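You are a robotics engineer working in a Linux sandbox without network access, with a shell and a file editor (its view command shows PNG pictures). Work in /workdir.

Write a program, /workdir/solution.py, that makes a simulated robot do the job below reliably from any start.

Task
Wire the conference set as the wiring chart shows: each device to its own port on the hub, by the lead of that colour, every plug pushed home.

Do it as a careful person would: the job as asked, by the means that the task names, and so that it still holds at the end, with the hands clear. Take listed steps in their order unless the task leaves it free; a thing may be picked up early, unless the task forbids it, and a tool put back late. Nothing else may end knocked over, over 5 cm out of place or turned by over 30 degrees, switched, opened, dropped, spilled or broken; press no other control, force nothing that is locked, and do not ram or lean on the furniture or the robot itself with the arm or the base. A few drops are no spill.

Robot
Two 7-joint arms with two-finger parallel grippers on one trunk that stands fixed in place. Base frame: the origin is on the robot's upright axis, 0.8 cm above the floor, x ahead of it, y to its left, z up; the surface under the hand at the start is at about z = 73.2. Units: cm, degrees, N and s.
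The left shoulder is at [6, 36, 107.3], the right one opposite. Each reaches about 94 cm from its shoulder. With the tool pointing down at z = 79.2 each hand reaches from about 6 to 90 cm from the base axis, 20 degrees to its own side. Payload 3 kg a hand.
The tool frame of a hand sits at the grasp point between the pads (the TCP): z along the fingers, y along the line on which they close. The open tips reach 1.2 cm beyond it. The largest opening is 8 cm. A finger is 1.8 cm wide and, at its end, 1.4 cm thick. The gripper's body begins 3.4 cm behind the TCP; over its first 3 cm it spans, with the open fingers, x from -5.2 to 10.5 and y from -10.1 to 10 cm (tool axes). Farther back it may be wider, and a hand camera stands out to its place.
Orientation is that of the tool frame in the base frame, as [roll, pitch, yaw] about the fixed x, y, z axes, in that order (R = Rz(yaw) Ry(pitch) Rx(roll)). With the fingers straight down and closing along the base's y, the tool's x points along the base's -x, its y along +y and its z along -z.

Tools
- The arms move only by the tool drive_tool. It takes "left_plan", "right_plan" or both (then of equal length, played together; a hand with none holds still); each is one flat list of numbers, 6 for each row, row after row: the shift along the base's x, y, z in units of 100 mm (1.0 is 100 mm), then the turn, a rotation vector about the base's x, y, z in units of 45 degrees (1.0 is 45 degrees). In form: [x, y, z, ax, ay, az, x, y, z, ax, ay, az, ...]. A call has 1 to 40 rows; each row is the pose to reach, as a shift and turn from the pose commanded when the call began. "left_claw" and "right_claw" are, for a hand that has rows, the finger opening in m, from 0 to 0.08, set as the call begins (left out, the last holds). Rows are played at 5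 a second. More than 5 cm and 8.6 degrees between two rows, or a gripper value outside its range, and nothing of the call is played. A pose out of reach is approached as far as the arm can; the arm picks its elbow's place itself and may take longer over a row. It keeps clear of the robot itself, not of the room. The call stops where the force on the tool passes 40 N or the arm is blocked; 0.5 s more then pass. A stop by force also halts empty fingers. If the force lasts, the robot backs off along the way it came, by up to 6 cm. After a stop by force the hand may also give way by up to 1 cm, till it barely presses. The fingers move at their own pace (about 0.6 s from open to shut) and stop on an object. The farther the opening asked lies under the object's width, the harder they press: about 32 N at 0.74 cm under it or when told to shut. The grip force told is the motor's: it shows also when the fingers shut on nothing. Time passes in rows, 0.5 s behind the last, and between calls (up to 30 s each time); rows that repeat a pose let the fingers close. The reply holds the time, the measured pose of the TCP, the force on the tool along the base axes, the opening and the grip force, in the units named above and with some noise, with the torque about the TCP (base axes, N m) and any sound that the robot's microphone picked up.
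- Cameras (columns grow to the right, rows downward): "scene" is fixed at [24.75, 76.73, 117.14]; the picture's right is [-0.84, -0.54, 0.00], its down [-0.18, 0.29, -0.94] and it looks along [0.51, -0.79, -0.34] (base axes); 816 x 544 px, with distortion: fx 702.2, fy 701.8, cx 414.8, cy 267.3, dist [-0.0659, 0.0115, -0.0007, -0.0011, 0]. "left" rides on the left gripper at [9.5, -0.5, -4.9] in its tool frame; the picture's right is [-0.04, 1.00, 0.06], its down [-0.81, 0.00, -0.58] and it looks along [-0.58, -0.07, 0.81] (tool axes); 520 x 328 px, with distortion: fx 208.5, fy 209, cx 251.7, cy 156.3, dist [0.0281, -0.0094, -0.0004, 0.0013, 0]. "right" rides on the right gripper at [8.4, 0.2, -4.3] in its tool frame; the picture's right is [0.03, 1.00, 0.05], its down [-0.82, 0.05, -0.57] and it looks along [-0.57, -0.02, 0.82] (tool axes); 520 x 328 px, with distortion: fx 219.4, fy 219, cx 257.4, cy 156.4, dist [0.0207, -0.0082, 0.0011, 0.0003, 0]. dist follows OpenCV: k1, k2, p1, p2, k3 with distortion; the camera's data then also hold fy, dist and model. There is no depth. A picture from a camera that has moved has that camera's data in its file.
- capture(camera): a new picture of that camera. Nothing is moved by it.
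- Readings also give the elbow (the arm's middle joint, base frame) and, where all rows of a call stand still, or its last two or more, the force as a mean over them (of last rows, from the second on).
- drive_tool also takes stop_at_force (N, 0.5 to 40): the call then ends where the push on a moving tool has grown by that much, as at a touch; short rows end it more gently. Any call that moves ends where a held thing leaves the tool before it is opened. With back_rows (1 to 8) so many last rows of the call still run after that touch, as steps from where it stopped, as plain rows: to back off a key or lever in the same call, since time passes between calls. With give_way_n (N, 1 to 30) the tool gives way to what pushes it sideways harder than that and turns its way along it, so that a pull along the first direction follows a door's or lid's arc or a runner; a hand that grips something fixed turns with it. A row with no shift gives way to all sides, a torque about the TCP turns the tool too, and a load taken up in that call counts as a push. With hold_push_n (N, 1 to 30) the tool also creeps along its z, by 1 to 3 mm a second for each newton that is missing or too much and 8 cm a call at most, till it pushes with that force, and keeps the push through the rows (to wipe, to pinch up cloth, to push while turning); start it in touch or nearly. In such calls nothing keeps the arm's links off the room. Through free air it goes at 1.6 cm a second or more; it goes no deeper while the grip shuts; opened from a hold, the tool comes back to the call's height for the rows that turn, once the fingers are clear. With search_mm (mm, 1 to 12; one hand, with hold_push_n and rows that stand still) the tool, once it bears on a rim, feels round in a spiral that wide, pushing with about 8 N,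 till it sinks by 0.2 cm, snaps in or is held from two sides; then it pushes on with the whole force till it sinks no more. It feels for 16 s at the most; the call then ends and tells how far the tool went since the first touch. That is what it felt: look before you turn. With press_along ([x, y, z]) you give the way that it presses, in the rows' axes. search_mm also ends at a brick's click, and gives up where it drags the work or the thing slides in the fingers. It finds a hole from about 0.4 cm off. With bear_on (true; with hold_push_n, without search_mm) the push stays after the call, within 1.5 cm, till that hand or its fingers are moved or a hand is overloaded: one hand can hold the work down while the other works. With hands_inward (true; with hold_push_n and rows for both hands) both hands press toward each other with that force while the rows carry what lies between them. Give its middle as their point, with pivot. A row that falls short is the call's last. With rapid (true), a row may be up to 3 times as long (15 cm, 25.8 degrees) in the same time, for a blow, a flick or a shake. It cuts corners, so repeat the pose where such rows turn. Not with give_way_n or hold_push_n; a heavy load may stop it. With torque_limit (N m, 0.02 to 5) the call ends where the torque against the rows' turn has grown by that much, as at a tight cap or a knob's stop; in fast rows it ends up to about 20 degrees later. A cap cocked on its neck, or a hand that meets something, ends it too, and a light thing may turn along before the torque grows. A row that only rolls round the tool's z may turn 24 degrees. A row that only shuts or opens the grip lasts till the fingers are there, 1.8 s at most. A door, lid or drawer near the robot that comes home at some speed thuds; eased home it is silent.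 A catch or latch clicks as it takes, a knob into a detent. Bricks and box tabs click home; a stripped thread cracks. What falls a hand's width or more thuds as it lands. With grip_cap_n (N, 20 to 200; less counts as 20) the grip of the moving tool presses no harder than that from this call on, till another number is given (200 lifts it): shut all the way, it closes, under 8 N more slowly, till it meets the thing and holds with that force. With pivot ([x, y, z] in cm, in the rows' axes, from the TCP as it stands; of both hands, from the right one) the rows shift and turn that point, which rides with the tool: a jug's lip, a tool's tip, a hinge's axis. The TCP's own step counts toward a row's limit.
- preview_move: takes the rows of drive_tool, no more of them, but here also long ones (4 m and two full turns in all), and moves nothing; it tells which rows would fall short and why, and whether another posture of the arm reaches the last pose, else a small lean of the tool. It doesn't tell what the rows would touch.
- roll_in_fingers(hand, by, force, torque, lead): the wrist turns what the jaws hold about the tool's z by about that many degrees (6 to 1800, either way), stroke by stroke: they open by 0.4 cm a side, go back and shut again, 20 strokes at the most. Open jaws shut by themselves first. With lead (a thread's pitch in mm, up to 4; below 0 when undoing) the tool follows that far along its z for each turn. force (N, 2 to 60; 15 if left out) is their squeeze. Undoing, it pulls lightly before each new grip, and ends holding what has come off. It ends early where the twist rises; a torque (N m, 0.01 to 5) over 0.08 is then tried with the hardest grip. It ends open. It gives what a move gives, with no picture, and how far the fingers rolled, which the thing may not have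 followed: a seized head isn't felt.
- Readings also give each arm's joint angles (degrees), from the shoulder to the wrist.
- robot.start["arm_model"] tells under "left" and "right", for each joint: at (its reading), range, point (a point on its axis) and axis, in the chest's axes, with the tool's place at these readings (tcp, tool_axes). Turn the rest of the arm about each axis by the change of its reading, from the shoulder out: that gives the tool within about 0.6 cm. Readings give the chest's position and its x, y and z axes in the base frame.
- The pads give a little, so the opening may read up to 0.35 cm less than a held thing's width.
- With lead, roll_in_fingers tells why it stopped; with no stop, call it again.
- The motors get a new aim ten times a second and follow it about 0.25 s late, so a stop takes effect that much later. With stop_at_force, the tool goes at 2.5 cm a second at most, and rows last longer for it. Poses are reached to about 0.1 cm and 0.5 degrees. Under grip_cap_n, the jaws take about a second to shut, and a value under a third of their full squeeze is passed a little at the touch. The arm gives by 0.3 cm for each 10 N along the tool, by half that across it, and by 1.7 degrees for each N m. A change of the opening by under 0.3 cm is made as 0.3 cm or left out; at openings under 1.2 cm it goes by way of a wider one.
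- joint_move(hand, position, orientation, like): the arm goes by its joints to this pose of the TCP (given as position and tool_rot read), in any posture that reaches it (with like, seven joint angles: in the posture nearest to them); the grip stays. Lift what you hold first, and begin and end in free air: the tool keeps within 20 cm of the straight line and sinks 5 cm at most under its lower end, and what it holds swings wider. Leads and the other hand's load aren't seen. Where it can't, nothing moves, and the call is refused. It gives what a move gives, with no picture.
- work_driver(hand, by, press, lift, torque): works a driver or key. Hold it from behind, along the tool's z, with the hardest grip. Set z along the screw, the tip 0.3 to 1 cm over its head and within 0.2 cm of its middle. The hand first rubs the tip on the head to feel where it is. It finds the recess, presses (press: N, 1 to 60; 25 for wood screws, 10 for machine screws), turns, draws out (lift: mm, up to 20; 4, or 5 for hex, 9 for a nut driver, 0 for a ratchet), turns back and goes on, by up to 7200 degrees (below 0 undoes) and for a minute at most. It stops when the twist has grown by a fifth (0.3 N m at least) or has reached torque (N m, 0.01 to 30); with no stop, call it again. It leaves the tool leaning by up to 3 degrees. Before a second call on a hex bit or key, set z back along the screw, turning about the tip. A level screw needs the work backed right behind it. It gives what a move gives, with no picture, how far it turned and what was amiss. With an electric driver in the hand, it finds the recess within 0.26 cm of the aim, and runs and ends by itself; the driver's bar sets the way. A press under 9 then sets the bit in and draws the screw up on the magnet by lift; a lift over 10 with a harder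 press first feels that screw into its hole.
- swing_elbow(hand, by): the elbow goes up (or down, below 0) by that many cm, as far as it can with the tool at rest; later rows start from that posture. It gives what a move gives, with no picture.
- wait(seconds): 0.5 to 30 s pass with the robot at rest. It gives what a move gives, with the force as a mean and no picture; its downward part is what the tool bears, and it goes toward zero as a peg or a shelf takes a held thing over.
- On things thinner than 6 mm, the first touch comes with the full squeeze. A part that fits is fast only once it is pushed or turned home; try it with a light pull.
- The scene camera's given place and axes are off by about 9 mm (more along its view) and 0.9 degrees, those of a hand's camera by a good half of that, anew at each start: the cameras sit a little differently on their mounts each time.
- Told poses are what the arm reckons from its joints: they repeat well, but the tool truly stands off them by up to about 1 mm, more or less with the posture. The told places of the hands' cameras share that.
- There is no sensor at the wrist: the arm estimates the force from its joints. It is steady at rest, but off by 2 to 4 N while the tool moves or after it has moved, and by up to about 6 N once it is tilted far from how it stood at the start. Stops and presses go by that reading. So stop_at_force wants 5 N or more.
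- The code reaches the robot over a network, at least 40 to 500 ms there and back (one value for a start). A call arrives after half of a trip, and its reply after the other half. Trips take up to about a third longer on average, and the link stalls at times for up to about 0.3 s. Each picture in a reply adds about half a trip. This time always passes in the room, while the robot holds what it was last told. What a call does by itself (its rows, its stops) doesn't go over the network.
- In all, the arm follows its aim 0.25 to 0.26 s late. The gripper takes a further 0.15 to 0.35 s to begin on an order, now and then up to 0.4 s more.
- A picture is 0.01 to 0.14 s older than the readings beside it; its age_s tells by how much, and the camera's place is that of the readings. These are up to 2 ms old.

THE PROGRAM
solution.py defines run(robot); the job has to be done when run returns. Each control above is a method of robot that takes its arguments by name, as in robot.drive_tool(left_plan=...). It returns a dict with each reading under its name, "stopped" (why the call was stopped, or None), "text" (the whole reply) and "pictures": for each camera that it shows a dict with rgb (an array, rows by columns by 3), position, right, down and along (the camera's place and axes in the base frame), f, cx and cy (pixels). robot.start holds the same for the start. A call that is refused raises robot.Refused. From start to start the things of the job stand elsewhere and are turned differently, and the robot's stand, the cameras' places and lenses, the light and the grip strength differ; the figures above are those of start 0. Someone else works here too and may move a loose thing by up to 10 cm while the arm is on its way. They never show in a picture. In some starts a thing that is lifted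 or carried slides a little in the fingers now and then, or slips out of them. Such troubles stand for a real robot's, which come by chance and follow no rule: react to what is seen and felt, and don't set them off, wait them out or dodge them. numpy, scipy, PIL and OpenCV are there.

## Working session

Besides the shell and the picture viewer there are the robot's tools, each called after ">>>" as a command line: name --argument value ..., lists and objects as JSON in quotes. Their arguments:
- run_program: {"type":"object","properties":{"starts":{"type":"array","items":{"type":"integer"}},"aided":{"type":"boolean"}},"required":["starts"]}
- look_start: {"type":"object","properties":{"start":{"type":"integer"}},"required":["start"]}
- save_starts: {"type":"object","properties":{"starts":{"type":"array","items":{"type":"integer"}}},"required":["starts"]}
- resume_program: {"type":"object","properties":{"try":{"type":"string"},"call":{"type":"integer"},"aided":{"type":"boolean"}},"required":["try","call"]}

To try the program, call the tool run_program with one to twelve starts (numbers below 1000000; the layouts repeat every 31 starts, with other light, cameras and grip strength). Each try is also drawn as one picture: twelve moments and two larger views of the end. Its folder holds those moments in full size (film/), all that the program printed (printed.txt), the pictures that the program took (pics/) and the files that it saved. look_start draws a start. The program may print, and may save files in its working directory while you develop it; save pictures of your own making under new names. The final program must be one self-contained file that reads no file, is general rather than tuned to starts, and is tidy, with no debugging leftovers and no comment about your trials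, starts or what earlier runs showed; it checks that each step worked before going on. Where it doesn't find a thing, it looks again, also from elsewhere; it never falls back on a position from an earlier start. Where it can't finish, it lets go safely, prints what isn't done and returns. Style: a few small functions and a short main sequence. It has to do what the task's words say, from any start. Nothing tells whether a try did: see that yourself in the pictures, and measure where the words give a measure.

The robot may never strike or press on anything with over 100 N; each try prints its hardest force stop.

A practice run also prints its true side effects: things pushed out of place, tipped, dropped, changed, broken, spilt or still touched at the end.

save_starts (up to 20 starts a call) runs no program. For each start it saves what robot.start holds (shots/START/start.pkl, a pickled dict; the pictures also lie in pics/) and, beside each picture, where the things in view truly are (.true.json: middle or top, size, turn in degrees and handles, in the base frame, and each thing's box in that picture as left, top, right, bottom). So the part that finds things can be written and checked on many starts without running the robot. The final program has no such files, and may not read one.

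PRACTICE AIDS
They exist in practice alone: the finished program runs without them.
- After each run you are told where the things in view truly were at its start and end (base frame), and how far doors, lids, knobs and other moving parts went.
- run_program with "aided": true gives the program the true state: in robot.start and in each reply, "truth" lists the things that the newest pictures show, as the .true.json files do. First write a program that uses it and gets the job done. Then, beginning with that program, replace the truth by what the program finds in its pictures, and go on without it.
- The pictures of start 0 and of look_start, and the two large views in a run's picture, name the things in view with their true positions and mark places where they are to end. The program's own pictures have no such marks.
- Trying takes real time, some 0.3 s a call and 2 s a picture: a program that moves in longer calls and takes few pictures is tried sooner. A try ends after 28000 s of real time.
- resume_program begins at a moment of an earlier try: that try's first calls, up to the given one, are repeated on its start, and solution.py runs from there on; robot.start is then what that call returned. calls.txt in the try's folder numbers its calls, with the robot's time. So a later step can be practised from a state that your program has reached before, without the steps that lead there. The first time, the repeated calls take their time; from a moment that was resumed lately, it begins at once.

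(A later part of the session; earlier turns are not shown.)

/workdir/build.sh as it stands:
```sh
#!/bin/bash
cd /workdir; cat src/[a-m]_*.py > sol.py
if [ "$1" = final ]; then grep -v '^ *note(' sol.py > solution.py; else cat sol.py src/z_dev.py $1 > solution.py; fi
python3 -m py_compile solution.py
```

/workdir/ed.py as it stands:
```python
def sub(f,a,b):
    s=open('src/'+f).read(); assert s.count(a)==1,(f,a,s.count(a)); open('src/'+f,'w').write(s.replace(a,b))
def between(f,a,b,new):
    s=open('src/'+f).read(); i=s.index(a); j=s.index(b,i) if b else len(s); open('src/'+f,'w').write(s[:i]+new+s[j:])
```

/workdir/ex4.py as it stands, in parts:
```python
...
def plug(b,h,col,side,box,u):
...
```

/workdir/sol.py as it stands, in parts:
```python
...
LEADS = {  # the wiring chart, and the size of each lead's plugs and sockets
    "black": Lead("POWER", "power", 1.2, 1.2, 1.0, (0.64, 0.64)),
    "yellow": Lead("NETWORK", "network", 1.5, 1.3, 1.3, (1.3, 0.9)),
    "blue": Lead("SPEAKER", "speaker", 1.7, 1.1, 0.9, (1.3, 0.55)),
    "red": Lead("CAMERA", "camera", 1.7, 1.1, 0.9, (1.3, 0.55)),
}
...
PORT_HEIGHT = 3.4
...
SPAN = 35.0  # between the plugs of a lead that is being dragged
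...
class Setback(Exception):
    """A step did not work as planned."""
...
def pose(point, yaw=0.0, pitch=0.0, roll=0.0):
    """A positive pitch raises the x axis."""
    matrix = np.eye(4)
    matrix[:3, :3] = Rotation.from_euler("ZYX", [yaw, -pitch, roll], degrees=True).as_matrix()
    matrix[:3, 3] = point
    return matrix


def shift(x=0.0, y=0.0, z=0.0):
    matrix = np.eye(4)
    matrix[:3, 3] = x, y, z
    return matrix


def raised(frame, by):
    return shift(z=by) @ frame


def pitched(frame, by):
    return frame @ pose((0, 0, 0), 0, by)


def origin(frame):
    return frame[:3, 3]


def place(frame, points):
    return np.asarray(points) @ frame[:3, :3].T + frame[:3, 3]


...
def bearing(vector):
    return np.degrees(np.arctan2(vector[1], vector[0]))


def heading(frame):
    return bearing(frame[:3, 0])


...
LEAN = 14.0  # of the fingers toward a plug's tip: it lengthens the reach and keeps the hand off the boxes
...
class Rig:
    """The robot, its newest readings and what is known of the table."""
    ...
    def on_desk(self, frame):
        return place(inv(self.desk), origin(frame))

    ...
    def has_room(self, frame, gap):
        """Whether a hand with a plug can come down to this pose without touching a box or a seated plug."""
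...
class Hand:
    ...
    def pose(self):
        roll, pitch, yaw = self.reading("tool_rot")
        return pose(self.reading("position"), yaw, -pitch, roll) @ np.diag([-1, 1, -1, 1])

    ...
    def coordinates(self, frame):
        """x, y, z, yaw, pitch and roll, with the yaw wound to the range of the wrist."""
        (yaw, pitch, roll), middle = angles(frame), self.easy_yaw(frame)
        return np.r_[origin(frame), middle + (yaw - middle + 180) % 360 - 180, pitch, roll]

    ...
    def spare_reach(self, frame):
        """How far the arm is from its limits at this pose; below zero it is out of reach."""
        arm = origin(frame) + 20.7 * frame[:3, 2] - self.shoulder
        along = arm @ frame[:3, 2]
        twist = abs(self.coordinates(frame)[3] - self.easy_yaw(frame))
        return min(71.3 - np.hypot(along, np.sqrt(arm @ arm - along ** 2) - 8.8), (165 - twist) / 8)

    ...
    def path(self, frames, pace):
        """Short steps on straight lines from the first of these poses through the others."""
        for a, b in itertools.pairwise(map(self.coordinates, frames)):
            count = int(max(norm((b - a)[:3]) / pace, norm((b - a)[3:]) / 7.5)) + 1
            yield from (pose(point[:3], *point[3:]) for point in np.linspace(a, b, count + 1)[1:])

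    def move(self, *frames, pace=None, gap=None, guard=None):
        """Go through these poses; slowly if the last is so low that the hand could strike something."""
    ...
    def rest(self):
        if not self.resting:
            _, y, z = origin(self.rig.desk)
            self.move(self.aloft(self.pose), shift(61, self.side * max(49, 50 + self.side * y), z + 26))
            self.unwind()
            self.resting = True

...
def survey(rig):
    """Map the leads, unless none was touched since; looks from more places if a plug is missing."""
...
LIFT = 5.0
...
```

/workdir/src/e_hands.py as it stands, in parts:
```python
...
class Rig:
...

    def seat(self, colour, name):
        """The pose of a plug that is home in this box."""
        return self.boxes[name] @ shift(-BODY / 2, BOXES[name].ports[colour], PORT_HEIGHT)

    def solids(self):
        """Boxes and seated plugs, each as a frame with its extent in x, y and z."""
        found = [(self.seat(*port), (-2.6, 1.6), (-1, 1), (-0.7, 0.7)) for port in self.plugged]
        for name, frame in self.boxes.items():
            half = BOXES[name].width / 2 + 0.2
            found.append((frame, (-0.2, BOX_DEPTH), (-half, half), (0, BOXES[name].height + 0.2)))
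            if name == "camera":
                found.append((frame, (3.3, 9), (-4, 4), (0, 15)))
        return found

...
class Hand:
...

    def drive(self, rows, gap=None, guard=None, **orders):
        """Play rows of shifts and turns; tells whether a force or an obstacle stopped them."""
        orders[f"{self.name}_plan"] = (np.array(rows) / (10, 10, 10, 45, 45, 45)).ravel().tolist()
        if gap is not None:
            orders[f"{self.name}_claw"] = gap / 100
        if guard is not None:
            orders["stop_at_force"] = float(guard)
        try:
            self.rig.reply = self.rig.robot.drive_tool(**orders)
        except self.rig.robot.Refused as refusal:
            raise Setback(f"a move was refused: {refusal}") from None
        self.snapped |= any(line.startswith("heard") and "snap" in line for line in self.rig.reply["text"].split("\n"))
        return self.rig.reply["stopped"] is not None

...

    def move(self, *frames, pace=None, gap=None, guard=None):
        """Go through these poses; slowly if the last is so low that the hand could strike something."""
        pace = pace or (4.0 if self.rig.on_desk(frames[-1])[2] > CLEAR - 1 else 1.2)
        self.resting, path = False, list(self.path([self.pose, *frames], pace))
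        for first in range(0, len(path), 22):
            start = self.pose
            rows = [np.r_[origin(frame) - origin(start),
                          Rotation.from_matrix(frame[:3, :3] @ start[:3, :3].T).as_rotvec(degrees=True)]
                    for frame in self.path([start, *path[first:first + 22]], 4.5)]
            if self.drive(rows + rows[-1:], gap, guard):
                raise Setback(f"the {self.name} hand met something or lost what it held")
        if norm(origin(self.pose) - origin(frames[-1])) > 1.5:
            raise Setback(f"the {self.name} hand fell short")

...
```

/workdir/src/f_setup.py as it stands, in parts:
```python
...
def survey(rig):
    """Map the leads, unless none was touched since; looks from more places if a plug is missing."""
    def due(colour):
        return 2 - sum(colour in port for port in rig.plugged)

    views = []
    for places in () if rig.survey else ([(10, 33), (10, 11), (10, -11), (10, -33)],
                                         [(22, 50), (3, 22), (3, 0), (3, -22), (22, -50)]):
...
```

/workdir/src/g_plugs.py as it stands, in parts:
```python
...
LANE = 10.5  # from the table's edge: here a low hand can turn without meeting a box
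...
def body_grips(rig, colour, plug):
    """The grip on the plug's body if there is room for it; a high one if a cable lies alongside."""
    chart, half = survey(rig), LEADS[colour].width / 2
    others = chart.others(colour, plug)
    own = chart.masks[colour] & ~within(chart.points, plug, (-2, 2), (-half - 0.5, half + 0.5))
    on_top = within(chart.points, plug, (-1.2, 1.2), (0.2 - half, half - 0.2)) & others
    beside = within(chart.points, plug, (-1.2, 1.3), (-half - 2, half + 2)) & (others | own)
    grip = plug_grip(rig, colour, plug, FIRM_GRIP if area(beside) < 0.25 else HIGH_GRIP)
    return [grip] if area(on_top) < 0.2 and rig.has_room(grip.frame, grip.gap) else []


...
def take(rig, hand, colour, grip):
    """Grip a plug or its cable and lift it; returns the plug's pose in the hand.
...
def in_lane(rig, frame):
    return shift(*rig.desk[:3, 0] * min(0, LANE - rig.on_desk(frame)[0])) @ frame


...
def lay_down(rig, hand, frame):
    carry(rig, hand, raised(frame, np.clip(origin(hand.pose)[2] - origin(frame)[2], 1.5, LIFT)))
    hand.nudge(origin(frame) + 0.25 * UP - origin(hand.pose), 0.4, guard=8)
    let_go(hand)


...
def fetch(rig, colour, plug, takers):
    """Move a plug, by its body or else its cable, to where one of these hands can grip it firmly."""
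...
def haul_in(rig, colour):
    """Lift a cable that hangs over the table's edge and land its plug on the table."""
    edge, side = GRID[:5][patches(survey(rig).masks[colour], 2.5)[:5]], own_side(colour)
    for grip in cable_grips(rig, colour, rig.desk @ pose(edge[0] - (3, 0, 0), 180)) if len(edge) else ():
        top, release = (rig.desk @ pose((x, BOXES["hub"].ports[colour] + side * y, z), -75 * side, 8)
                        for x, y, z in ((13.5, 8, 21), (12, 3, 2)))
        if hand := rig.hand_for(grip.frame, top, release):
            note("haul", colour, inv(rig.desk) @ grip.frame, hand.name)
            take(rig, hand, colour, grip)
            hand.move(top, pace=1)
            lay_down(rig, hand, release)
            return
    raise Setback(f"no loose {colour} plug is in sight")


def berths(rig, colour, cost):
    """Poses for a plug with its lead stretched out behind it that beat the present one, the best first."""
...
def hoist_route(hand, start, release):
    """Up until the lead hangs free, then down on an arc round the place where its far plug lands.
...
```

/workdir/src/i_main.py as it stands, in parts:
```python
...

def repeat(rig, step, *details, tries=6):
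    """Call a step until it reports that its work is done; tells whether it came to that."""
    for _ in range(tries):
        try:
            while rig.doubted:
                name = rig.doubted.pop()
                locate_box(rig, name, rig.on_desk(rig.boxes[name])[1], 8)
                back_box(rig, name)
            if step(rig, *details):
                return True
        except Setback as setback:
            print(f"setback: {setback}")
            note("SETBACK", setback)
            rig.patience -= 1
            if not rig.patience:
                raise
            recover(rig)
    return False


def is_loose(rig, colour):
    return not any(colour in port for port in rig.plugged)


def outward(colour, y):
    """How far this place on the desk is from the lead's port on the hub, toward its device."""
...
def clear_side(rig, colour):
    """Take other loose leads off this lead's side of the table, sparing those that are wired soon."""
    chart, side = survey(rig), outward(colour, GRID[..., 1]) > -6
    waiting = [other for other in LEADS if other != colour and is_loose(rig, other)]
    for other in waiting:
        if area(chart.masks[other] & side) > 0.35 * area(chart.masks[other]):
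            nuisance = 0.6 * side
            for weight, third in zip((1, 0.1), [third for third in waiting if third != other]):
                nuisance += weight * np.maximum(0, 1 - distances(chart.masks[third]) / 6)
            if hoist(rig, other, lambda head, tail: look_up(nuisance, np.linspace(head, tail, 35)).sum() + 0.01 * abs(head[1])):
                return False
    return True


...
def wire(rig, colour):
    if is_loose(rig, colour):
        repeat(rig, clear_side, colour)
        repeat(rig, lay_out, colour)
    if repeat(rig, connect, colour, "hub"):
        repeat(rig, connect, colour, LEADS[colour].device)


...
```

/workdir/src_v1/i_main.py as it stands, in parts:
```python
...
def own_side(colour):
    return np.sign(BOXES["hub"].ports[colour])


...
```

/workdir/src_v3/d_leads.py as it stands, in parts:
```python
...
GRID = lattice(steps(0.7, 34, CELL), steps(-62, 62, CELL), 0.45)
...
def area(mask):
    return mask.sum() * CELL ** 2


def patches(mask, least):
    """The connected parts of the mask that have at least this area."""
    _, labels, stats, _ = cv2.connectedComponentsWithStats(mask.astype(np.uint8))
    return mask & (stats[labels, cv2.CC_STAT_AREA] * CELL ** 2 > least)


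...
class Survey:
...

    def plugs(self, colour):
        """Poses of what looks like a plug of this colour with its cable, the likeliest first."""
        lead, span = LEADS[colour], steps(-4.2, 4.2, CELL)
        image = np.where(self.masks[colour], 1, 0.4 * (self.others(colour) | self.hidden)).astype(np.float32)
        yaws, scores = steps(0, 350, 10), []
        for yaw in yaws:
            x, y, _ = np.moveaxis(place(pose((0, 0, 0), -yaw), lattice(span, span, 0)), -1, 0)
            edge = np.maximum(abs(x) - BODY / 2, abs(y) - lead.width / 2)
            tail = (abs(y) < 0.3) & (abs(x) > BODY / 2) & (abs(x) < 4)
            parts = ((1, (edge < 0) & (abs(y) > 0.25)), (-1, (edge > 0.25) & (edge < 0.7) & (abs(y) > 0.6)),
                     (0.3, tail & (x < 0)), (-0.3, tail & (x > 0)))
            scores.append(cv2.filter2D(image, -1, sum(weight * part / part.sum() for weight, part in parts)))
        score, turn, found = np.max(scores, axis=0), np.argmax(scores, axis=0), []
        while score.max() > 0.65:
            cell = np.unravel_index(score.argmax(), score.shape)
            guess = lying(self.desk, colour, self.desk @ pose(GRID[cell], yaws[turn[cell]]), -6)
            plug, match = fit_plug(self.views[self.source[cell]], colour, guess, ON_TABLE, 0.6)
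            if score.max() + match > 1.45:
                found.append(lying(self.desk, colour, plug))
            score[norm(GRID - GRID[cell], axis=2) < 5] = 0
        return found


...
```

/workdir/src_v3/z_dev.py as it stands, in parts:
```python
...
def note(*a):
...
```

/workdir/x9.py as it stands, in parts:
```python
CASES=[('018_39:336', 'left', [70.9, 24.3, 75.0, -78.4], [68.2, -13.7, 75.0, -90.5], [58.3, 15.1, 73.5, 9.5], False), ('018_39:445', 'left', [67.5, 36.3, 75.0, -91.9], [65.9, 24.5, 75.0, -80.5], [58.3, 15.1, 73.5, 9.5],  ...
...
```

>>> run_program --starts '[0]' --aided true

```text
start 0: the program ran to its end; ended at 7 s after 4 calls; force stops 0; side effects: none; picture: runs/031_start0/film.png
truly, at the start (base frame, cm): yellow lead middle [71.4, -23.1, 73.4]; yellow plug middle [71.8, -5.3, 73.8], turned -8.0 degrees; yellow plug middle [66.9, -40.2, 73.8], turned 172.0 degrees; black lead middle [70.2, 13.5, 73.4]; black plug middle [68.8, 31.1, 73.8], turned -2.0 degrees; black plug middle [67.4, -3.9, 73.8], turned 178.0 degrees; red lead middle [80.1, 24.3, 73.4]; red plug middle [81.0, 41.9, 73.7], turned -8.0 degrees; red plug middle [76.0, 7.3, 73.7], turned 172.0 degrees; blue lead middle [58.3, -14.2, 73.4]; blue plug middle [60.1, 3.3, 73.7], turned -13.0 degrees; blue plug middle [52.4, -30.8, 73.7], turned 167.0 degrees; network box middle [88.6, 19.1, 76.3], turned -96.0 degrees; conference hub middle [84.0, 0.9, 76.5], turned -101.0 degrees; power unit middle [89.5, 34.6, 76.3], turned -98.0 degrees; camera stand middle [79.3, -33.6, 80.4], turned -113.0 degrees
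truly, at the end (base frame, cm): yellow lead middle [71.4, -23.1, 73.4]; yellow plug middle [71.8, -5.3, 73.8], turned -8.0 degrees; yellow plug middle [66.9, -40.2, 73.8], turned 172.0 degrees; black lead middle [70.2, 13.5, 73.4]; black plug middle [68.8, 31.1, 73.8], turned -2.0 degrees; black plug middle [67.4, -3.9, 73.8], turned 178.0 degrees; red lead middle [80.1, 24.3, 73.4]; red plug middle [81.0, 41.9, 73.7], turned -8.0 degrees; red plug middle [76.0, 7.3, 73.7], turned 172.0 degrees; blue lead middle [58.3, -14.2, 73.4]; blue plug middle [60.1, 3.3, 73.7], turned -13.0 degrees; blue plug middle [52.4, -30.8, 73.7], turned 167.0 degrees; camera stand middle [79.3, -33.6, 80.4], turned -113.0 degrees; speakerphone middle [82.4, -19.5, 76.2], turned -98.0 degrees
ue plug', 'centre': [52.4, -30.8, 73.7], 'size': [1.7, 1.1, 4.9], 'yaw': 167.0, 'tilt': 90, 'foot_top_z': [73.2, 74.3]}, {'name': 'camera stand', 'centre': [79.3, -33.6, 80.4], 'size': [9.0, 11.0, 14.4], 'yaw': -113.0, 'tilt': 0, 'foot_top_z': [73.2, 87.6]}, {'name': 'speakerphone', 'centre': [82.4, -19.5, 76.2], 'size': [12.0, 11.0, 6.0], 'yaw': -98.0, 'tilt': 0, 'foot_top_z': [73.2, 79.2]}], 'pictures': {}}
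{'stopped': None, 'text': 'every row is in reach', 'every row is in reach': '', 'truth': [{'name': 'yellow lead', 'centre': [71.4, -23.1, 73.4], 'corners': [[71.5, -7.7, 73.8], [71.5, -7.7, 73.8], [67.2, -37.8, 73.8], [67.2, -37.8, 73.8]], 'top_z': 73.8}, {'name': 'yellow plug', 'centre': [71.8, -5.3, 73.8], 'size': [1.5, 1.3, 5.3], 'yaw': -8.0, 'tilt': 90, 'foot_top_z': [73.2, 74.5]}, {'name': 'yellow plug', 'centre': [66.9, -40.2, 73.8], 'size': [1.5, 1.3, 5.3], 'yaw': 172.0, 'tilt': 90, 'foot_top_z': [73.2, 74.5]}, {'name': 'black lead', 'centre': [70.2, 13.5, 73.4], 'corners': [[68.7, 28.8, 73.8], [68.7, 28.8, 73.8], [67.5, -1.6, 73.8], [67.5, -1.6, 73.8]], 'top_z': 73.8}, {'name': 'black plug', 'centre': [68.8, 31.1, 73.8], 'size': [1.2, 1.2, 5.0], 'yaw': -2.0, 'tilt': 90, 'foot_top_z': [73.2, 74.4]}, {'name': 'black plug', 'centre': [67.4, -3.9, 73.8], 'size': [1.2, 1.2, 5.0], 'yaw': 178.0, 'tilt': 90, 'foot_top_z': [73.2, 74.4]}, {'name': 'red lead', 'centre': [80.1, 24.3, 73.4], 'corners': [[80.6, 39.6, 73.7], [80.6, 39.6, 73.7], [76.3, 9.5, 73.7], [76.3, 9.5, 73.7]], 'top_z': 73.7}, {'name': 'red plug', 'centre': [81.0, 41.9, 73.7], 'size': [1.7, 1.1, 4.9], 'yaw': -8.0, 'tilt': 90, 'foot_top_z': [73.2, 74.3]}, {'name': 'red plug', 'centre': [76.0, 7.3, 73.7], 'size': [1.7, 1.1, 4.9], 'yaw': 172.0, 'tilt': 90, 'foot_top_z': [73.2, 74.3]}, {'name': 'blue lead', 'centre': [58.3, -14.2, 73.4], 'corners': [[59.6, 1.1, 73.7], [52.9, -28.6, 73.7], [52.9, -28.6, 73.7], [59.6, 1.1, 73.7]], 'top_z': 73.7}, {'name': 'blue plug', 'centre': [60.1, 3.3, 73.7], 'size': [1.7, 1.1, 4.9], 'yaw': -13.0, 'tilt': 90, 'foot_top_z': [73.2, 74.3]}, {'name': 'blue plug', 'centre': [52.4, -30.8, 73.7], 'size': [1.7, 1.1, 4.9], 'yaw': 167.0, 'tilt': 90, 'foot_top_z': [73.2, 74.3]}, {'name':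 'camera stand', 'centre': [79.3, -33.6, 80.4], 'size': [9.0, 11.0, 14.4], 'yaw': -113.0, 'tilt': 0, 'foot_top_z': [73.2, 87.6]}, {'name': 'speakerphone', 'centre': [82.4, -19.5, 76.2], 'size': [12.0, 11.0, 6.0], 'yaw': -98.0, 'tilt': 0, 'foot_top_z': [73.2, 79.2]}], 'pictures': {}}
```

```bash
cd /workdir && cat > x9b.py <<'EOF'
def preview(hand,frames):
    s=hand.pose; n=len(frames); frames=[frames[k] for k in np.linspace(0,n-1,min(n,40)).round().astype(int)]
    rows=[np.r_[origin(f)-origin(s),Rotation.from_matrix(f[:3,:3]@s[:3,:3].T).as_rotvec(degrees=True)] for f in frames]
    try: return hand.rig.robot.preview_move(**{hand.name+'_plan':(np.array(rows)/(10,10,10,45,45,45)).ravel().tolist()})['text']
    except hand.rig.robot.Refused as e: return 'REFUSED '+str(e)
def route(hand, start, release, v):
    rig=hand.rig
    def on_arc(angle):
        return pose(origin(release), heading(release)) @ pose(
            ((SPAN + 2) * (np.cos(angle) - 1), 0, (SPAN + 2) * np.sin(angle)), 0, LEAN)
    def nose_up(frame):
        across = np.sin(np.radians(heading(frame) - bearing(origin(frame) - hand.shoulder)))
        k=np.clip((origin(frame) - origin(start))[2] / 28 - 0.2, 0, 1)
        return pitched(frame, (45 * across ** 2 - v.get('down',0)*(1-across**2)) * k)
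    top = raised(on_arc(1.55), 8.5)
    a,b=hand.coordinates(start)[3],hand.coordinates(top)[3]
    halfway = pose((*(origin(start) + origin(top))[:2] / 2, origin(top)[2] - 5), a+(b-a)*v.get('share',0), LEAN)
    if v.get('bulge') and abs(a-b)>60: halfway=shift(*rig.desk[:3,0]*(v['bulge']-rig.on_desk(halfway)[0]))@halfway
    low=pose(origin(raised(start,v.get('low',14))),a+(b-a)*v.get('early',0),LEAN)
    arc = [on_arc(angle) for angle in np.linspace(1.55, 0.0, 8)]
    return list(map(nose_up, hand.path([raised(start, LIFT), low, halfway, top, *arc], 1.7)))
def run(robot):
    rig=Rig(robot)
    for x in rig.hands: x.rest()
    for v in [{},dict(share=.5),dict(share=.5,bulge=17),dict(share=1,early=1,low=20),dict(share=1,early=.5),dict(down=14),dict(share=.5,bulge=17,down=14),dict(down=30)]:
        bad=[];nr=0
        for name,h,a,b,d,short in CASES:
            hand=rig.hands[h=='right']; rig.desk=pose(d[:3],d[3])
            a,b=[pose(q[:3],q[3],14) for q in (a,b)]
            R=route(hand,a,b,v)
            if min(map(hand.spare_reach,R))<-0.3: nr+=1; continue
            t=preview(hand,list(hand.path([hand.pose,a],8))[::2]+R)
            if 'every row' not in t: bad.append(name+'*'*short)
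        print(v,'unreach',nr,'bad',len(bad),*bad[:4])
EOF
(echo -n "CASES="; cat tmp/cases.txt; echo; cat x9b.py) > x9.py; ./build.sh x9.py
```

```text
(no output)
```

>>> run_program --starts '[0]' --aided true

```text
start 0: the program ran to its end; ended at 582 s after 1345 calls; force stops 0; side effects: none; picture: runs/032_start0/film.png
truly, at the start (base frame, cm): yellow lead middle [71.4, -23.1, 73.4]; yellow plug middle [71.8, -5.3, 73.8], turned -8.0 degrees; yellow plug middle [66.9, -40.2, 73.8], turned 172.0 degrees; black lead middle [70.2, 13.5, 73.4]; black plug middle [68.8, 31.1, 73.8], turned -2.0 degrees; black plug middle [67.4, -3.9, 73.8], turned 178.0 degrees; red lead middle [80.1, 24.3, 73.4]; red plug middle [81.0, 41.9, 73.7], turned -8.0 degrees; red plug middle [76.0, 7.3, 73.7], turned 172.0 degrees; blue lead middle [58.3, -14.2, 73.4]; blue plug middle [60.1, 3.3, 73.7], turned -13.0 degrees; blue plug middle [52.4, -30.8, 73.7], turned 167.0 degrees; network box middle [88.6, 19.1, 76.3], turned -96.0 degrees; conference hub middle [84.0, 0.9, 76.5], turned -101.0 degrees; power unit middle [89.5, 34.6, 76.3], turned -98.0 degrees; camera stand middle [79.3, -33.6, 80.4], turned -113.0 degrees
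truly, at the end (base frame, cm): yellow lead middle [71.4, -23.1, 73.4]; yellow plug middle [71.8, -5.3, 73.8], turned -8.0 degrees; yellow plug middle [66.9, -40.2, 73.8], turned 172.0 degrees; black lead middle [70.2, 13.5, 73.4]; black plug middle [68.8, 31.1, 73.8], turned -2.0 degrees; black plug middle [67.4, -3.9, 73.8], turned 178.0 degrees; red lead middle [80.1, 24.3, 73.4]; red plug middle [81.0, 41.9, 73.7], turned -8.0 degrees; red plug middle [76.0, 7.3, 73.7], turned 172.0 degrees; blue lead middle [58.3, -14.2, 73.4]; blue plug middle [60.1, 3.3, 73.7], turned -13.0 degrees; blue plug middle [52.4, -30.8, 73.7], turned 167.0 degrees; camera stand middle [79.3, -33.6, 80.4], turned -113.0 degrees; speakerphone middle [82.4, -19.5, 76.2], turned -98.0 degrees
{} unreach 0 bad 11 018_48:267 023_73:591* 023_79:294* 023_89:364
{'share': 0.5} unreach 0 bad 4 023_89:364 029_104:763* 029_110:1352* 029_71:970
{'share': 0.5, 'bulge': 17} unreach 1 bad 0
{'share': 1, 'early': 1, 'low': 20} unreach 6 bad 1 023_89:364
{'share': 1, 'early': 0.5} unreach 6 bad 1 023_89:364
{'down': 14} unreach 0 bad 10 018_48:267 023_73:591* 023_79:294* 023_89:364
{'share': 0.5, 'bulge': 17, 'down': 14} unreach 5 bad 0
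{'down': 30} unreach 7 bad 10 018_48:267 023_73:591* 023_79:294* 023_89:364
```

```bash
cd /workdir && cp -r src src_v4 && cat > e1.py <<'EOF'
from ed import *
between('g_plugs.py','def hoist_route(',None,'''def hoist_route(rig, hand, start, release):
    """Up until the lead hangs free, then down on an arc round the place where its far plug lands.

    As far as the wrist allows, the plug is held nose up, so that the cable takes no kink behind it.
    A large turn is made well away from the shoulder, which would wind up otherwise.
    """
    def on_arc(angle):
        return pose(origin(release), heading(release)) @ pose(
            ((SPAN + 2) * (np.cos(angle) - 1), 0, (SPAN + 2) * np.sin(angle)), 0, LEAN)

    def nose_up(frame):
        across = np.sin(np.radians(heading(frame) - bearing(origin(frame) - hand.shoulder)))
        return pitched(frame, 45 * across ** 2 * np.clip((origin(frame) - origin(start))[2] / 28 - 0.2, 0, 1))

    top = raised(on_arc(1.55), 8.5)
    first, last = hand.coordinates(start), hand.coordinates(top)
    x, y, _, yaw, _, _ = (first + last) / 2
    halfway = pose((x, y, last[2] - 5), yaw, LEAN)
    if abs(last[3] - first[3]) > 60:
        halfway = rig.from_edge(halfway, 17)
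    frames = [raised(start, LIFT), raised(start, 14), halfway, top, *map(on_arc, np.linspace(1.55, 0.14, 7))]
    return map(nose_up, hand.path(frames, 1.7))


def hoist(rig, colour, cost):
    """Lift a loose lead by one plug and lay it out where the cost is less; False if there is no such place."""
    plugs = survey(rig).loose[colour]
    if not plugs:
        raise Setback(f"no {colour} plug is in sight")
    holds = [(hand, grip) for plug in plugs for grip in body_grips(rig, colour, plug)
             for hand in rig.hands if hand.spare_reach(grip.frame) > 0]
    if not holds:
        fetch(rig, colour, min(plugs, key=lambda plug: rig.on_desk(plug)[0]), rig.hands)
        return True
    for spot in berths(rig, colour, cost):
        for hand, grip in sorted(holds, key=lambda hold: (hold[1].height, -hold[1].plug[:3, 0] @ spot[:3, 0])):
            release = spot @ inv(grip.plug) @ grip.frame
            in_place = norm(origin(spot - grip.plug)) < 2.5 and abs(heading(inv(spot) @ grip.plug)) < 6
            if (not in_place and hand.spare_reach(release) > 0.3 and rig.has_room(release, 3)
                    and hand.can_follow(hoist_route(rig, hand, grip.frame, release))):
                note("hoist", colour, inv(rig.desk) @ grip.plug, "to", inv(rig.desk) @ spot, hand.name, grip.height)
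                take(rig, hand, colour, grip)
                hand.move(*hoist_route(rig, hand, grip.frame, release), pace=1.8)
                lay_down(rig, hand, release)
                return True
    return False
''')
EOF
grep -n "pace" src/g_plugs.py | head -20; cat runs/029_start63/calls.txt | sed -n 1,3p | cut -c1-200
```

```text
76:    hand.move(raised(grip.frame, 0.6), pace=0.5, guard=10)
173:            hand.move(top, pace=1)
212:    arc = [on_arc(angle) for angle in np.linspace(1.55, 0.14, 7)]
1 3.1 s drive_tool
2 6.2 s drive_tool
3 7.5 s drive_tool
```

```bash
cd /workdir && cat >> e1.py <<'EOF'
sub('g_plugs.py','''    frames = [raised(start, LIFT), raised(start, 14), halfway, top, *map(on_arc, np.linspace(1.55, 0.14, 7))]
    return map(nose_up, hand.path(frames, 1.7))
''','''    way_up = hand.path([raised(start, LIFT), raised(start, 14), halfway, top], 1.7)
    way_down = hand.path([top, *map(on_arc, np.linspace(1.55, 0.14, 7))], 1.2)
    return [nose_up(frame) for frame in (*way_up, *way_down)]
''')
sub('g_plugs.py','''                    and hand.can_follow(hoist_route(rig, hand, grip.frame, release))):''','''                    and hand.can_follow(route := hoist_route(rig, hand, grip.frame, release))):''')
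sub('g_plugs.py','hand.move(*hoist_route(rig, hand, grip.frame, release), pace=1.8)','hand.move(*route, pace=2)')
sub('g_plugs.py','''    return shift(*rig.desk[:3, 0] * min(0, LANE - rig.on_desk(frame)[0])) @ frame''','''    return rig.from_edge(frame, min(LANE, rig.on_desk(frame)[0]))''')
sub('g_plugs.py','''    return [grip] if area(on_top) < 0.2 and rig.has_room(grip.frame, grip.gap) else []''','''    failures = sum(norm(spot - origin(grip.frame)) < 1 for spot in rig.misgrips)
    return [grip] if area(on_top) < 0.2 and failures < 2 and rig.has_room(grip.frame, grip.gap) else []''')
sub('e_hands.py','''    def seat(self''','''    def from_edge(self, frame, distance):
        """This pose, moved to lie so far from the table's edge."""
        return shift(*self.desk[:3, 0] * (distance - self.on_desk(frame)[0])) @ frame

    def free_plugs(self, colour):
        return 2 - sum(colour in port for port in self.plugged)

    def seat(self''')
sub('e_hands.py','(-1, 1), (-0.7, 0.7)) for port','(-1, 1), (-PORT_HEIGHT, 0.7)) for port')
sub('e_hands.py','''    def drive(self, rows, gap=None, guard=None, **orders):
        """Play rows of shifts and turns; tells whether a force or an obstacle stopped them."""
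        orders[f"{self.name}_plan"] = (np.array(rows) / (10, 10, 10, 45, 45, 45)).ravel().tolist()
''','''    def rows_to(self, frames):
        start = self.pose
        turns = Rotation.from_matrix(np.array(frames)[:, :3, :3] @ start[:3, :3].T).as_rotvec(degrees=True)
        return np.c_[[origin(frame - start) for frame in frames], turns]

    def plan(self, rows):
        return {f"{self.name}_plan": (rows / (10, 10, 10, 45, 45, 45)).ravel().tolist()}

    def drive(self, rows, gap=None, guard=None, **orders):
        """Play rows of shifts and turns; tells whether a force or an obstacle stopped them."""
''')
sub('e_hands.py','drive_tool(**orders)','drive_tool(**self.plan(rows), **orders)')
sub('e_hands.py','''            start = self.pose
            rows = [np.r_[origin(frame) - origin(start),
                          Rotation.from_matrix(frame[:3, :3] @ start[:3, :3].T).as_rotvec(degrees=True)]
                    for frame in self.path([start, *path[first:first + 22]], 4.5)]
            if self.drive(rows + rows[-1:], gap, guard):
''','''            stretch = list(self.path([self.pose, *path[first:first + 22]], 4.5))
            if self.drive(self.rows_to(stretch + stretch[-1:]), gap, guard):
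''')
sub('e_hands.py','''    def move(self''','''    def can_follow(self, route):
        """Whether these poses are within reach and, as the robot foresees it, within its joints' ranges."""
        if not all(self.spare_reach(frame) > 0 for frame in route[::-2]):
            return False
        frames = [*self.path([self.pose, route[0]], 6), *route]
        rows = self.rows_to(frames)[np.linspace(0, len(frames) - 1, 40).astype(int)]
        with suppress(self.rig.robot.Refused):
            return "every row is in reach" in self.rig.robot.preview_move(**self.plan(rows))["text"]
        return False

    def move(self''')
sub('f_setup.py','''    def due(colour):
        return 2 - sum(colour in port for port in rig.plugged)

    views = []
''','''    views, due = [], rig.free_plugs
''')
sub('i_main.py','''def repeat(rig''','''def rescue(rig):
    """Bring back a loose lead that hangs over the table's edge, before it slides off; tells whether there was one."""
    chart = survey(rig)
    for colour in LEADS:
        if len(chart.loose[colour]) < rig.free_plugs(colour) == 2 and len(chart.brink(colour)):
            if not chart.loose[colour] or not hoist(rig, colour, lambda head, tail: 0.25 * abs(head[0] + tail[0] - 22)):
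                haul_in(rig, colour)
            return True
    return False


def repeat(rig''')
sub('i_main.py','if step(rig, *details):','if not rescue(rig) and step(rig, *details):')
sub('i_main.py','''def is_loose(rig, colour):
    return not any(colour in port for port in rig.plugged)


''','')
sub('i_main.py','and is_loose(rig, other)]','and rig.free_plugs(other) == 2]')
sub('i_main.py','if is_loose(rig, colour):','if rig.free_plugs(colour) == 2:')
sub('d_leads.py','''    def plugs(self''','''    def brink(self, colour):
        """The points at which this lead reaches the table's edge."""
        return GRID[:5][patches(self.masks[colour], 2.5)[:5]]

    def plugs(self''')
sub('g_plugs.py','edge, side = GRID[:5][patches(survey(rig).masks[colour], 2.5)[:5]], own_side(colour)','edge, side = survey(rig).brink(colour), own_side(colour)')
EOF
python3 e1.py && ./build.sh && cat c9.py | head -30
```

```text
# replay of planning on saved maps
from rv import *
import sol, time
from desks import FH
class Done(Exception): pass
def note(*a):
    if a[0] in('hoist','fetch'): print('   ',*[full(x) if isinstance(x,np.ndarray) and x.shape==(4,4) else x for x in a]); raise Done
sol.note=note
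def rig_at(V,M,mi):
    n,k,desk,boxes,plugged=M[mi]
    rig=Rig.__new__(Rig); rig.boxes=boxes; rig.desk=desk; rig.plugged={p:1 for p in plugged}; rig.hands=[FH('left'),FH('right')]
    S=Survey(V[n-k+1:n+1],desk,rig.solids()); S.loose={c:S.plugs(c)[:2-sum(c in p for p in plugged)] for c in LEADS}; rig.survey=S
    return rig
if __name__=='__main__':
  V,M=load(sys.argv[1])
  for mi in map(int,sys.argv[2:]):
    rig=rig_at(V,M,mi-1); c=[c for c in LEADS if is_loose(rig,c)][0]
    print(mi,c,[f"{c[:3]} {rig.on_desk(p)[:2].round().astype(int)} {heading(inv(rig.desk) @ p):.0f}" for c in LEADS for p in rig.survey.loose[c]]); t=time.time()
    try: print('   ',clear_side(rig,c),lay_out(rig,c))
    except Done: pass
```

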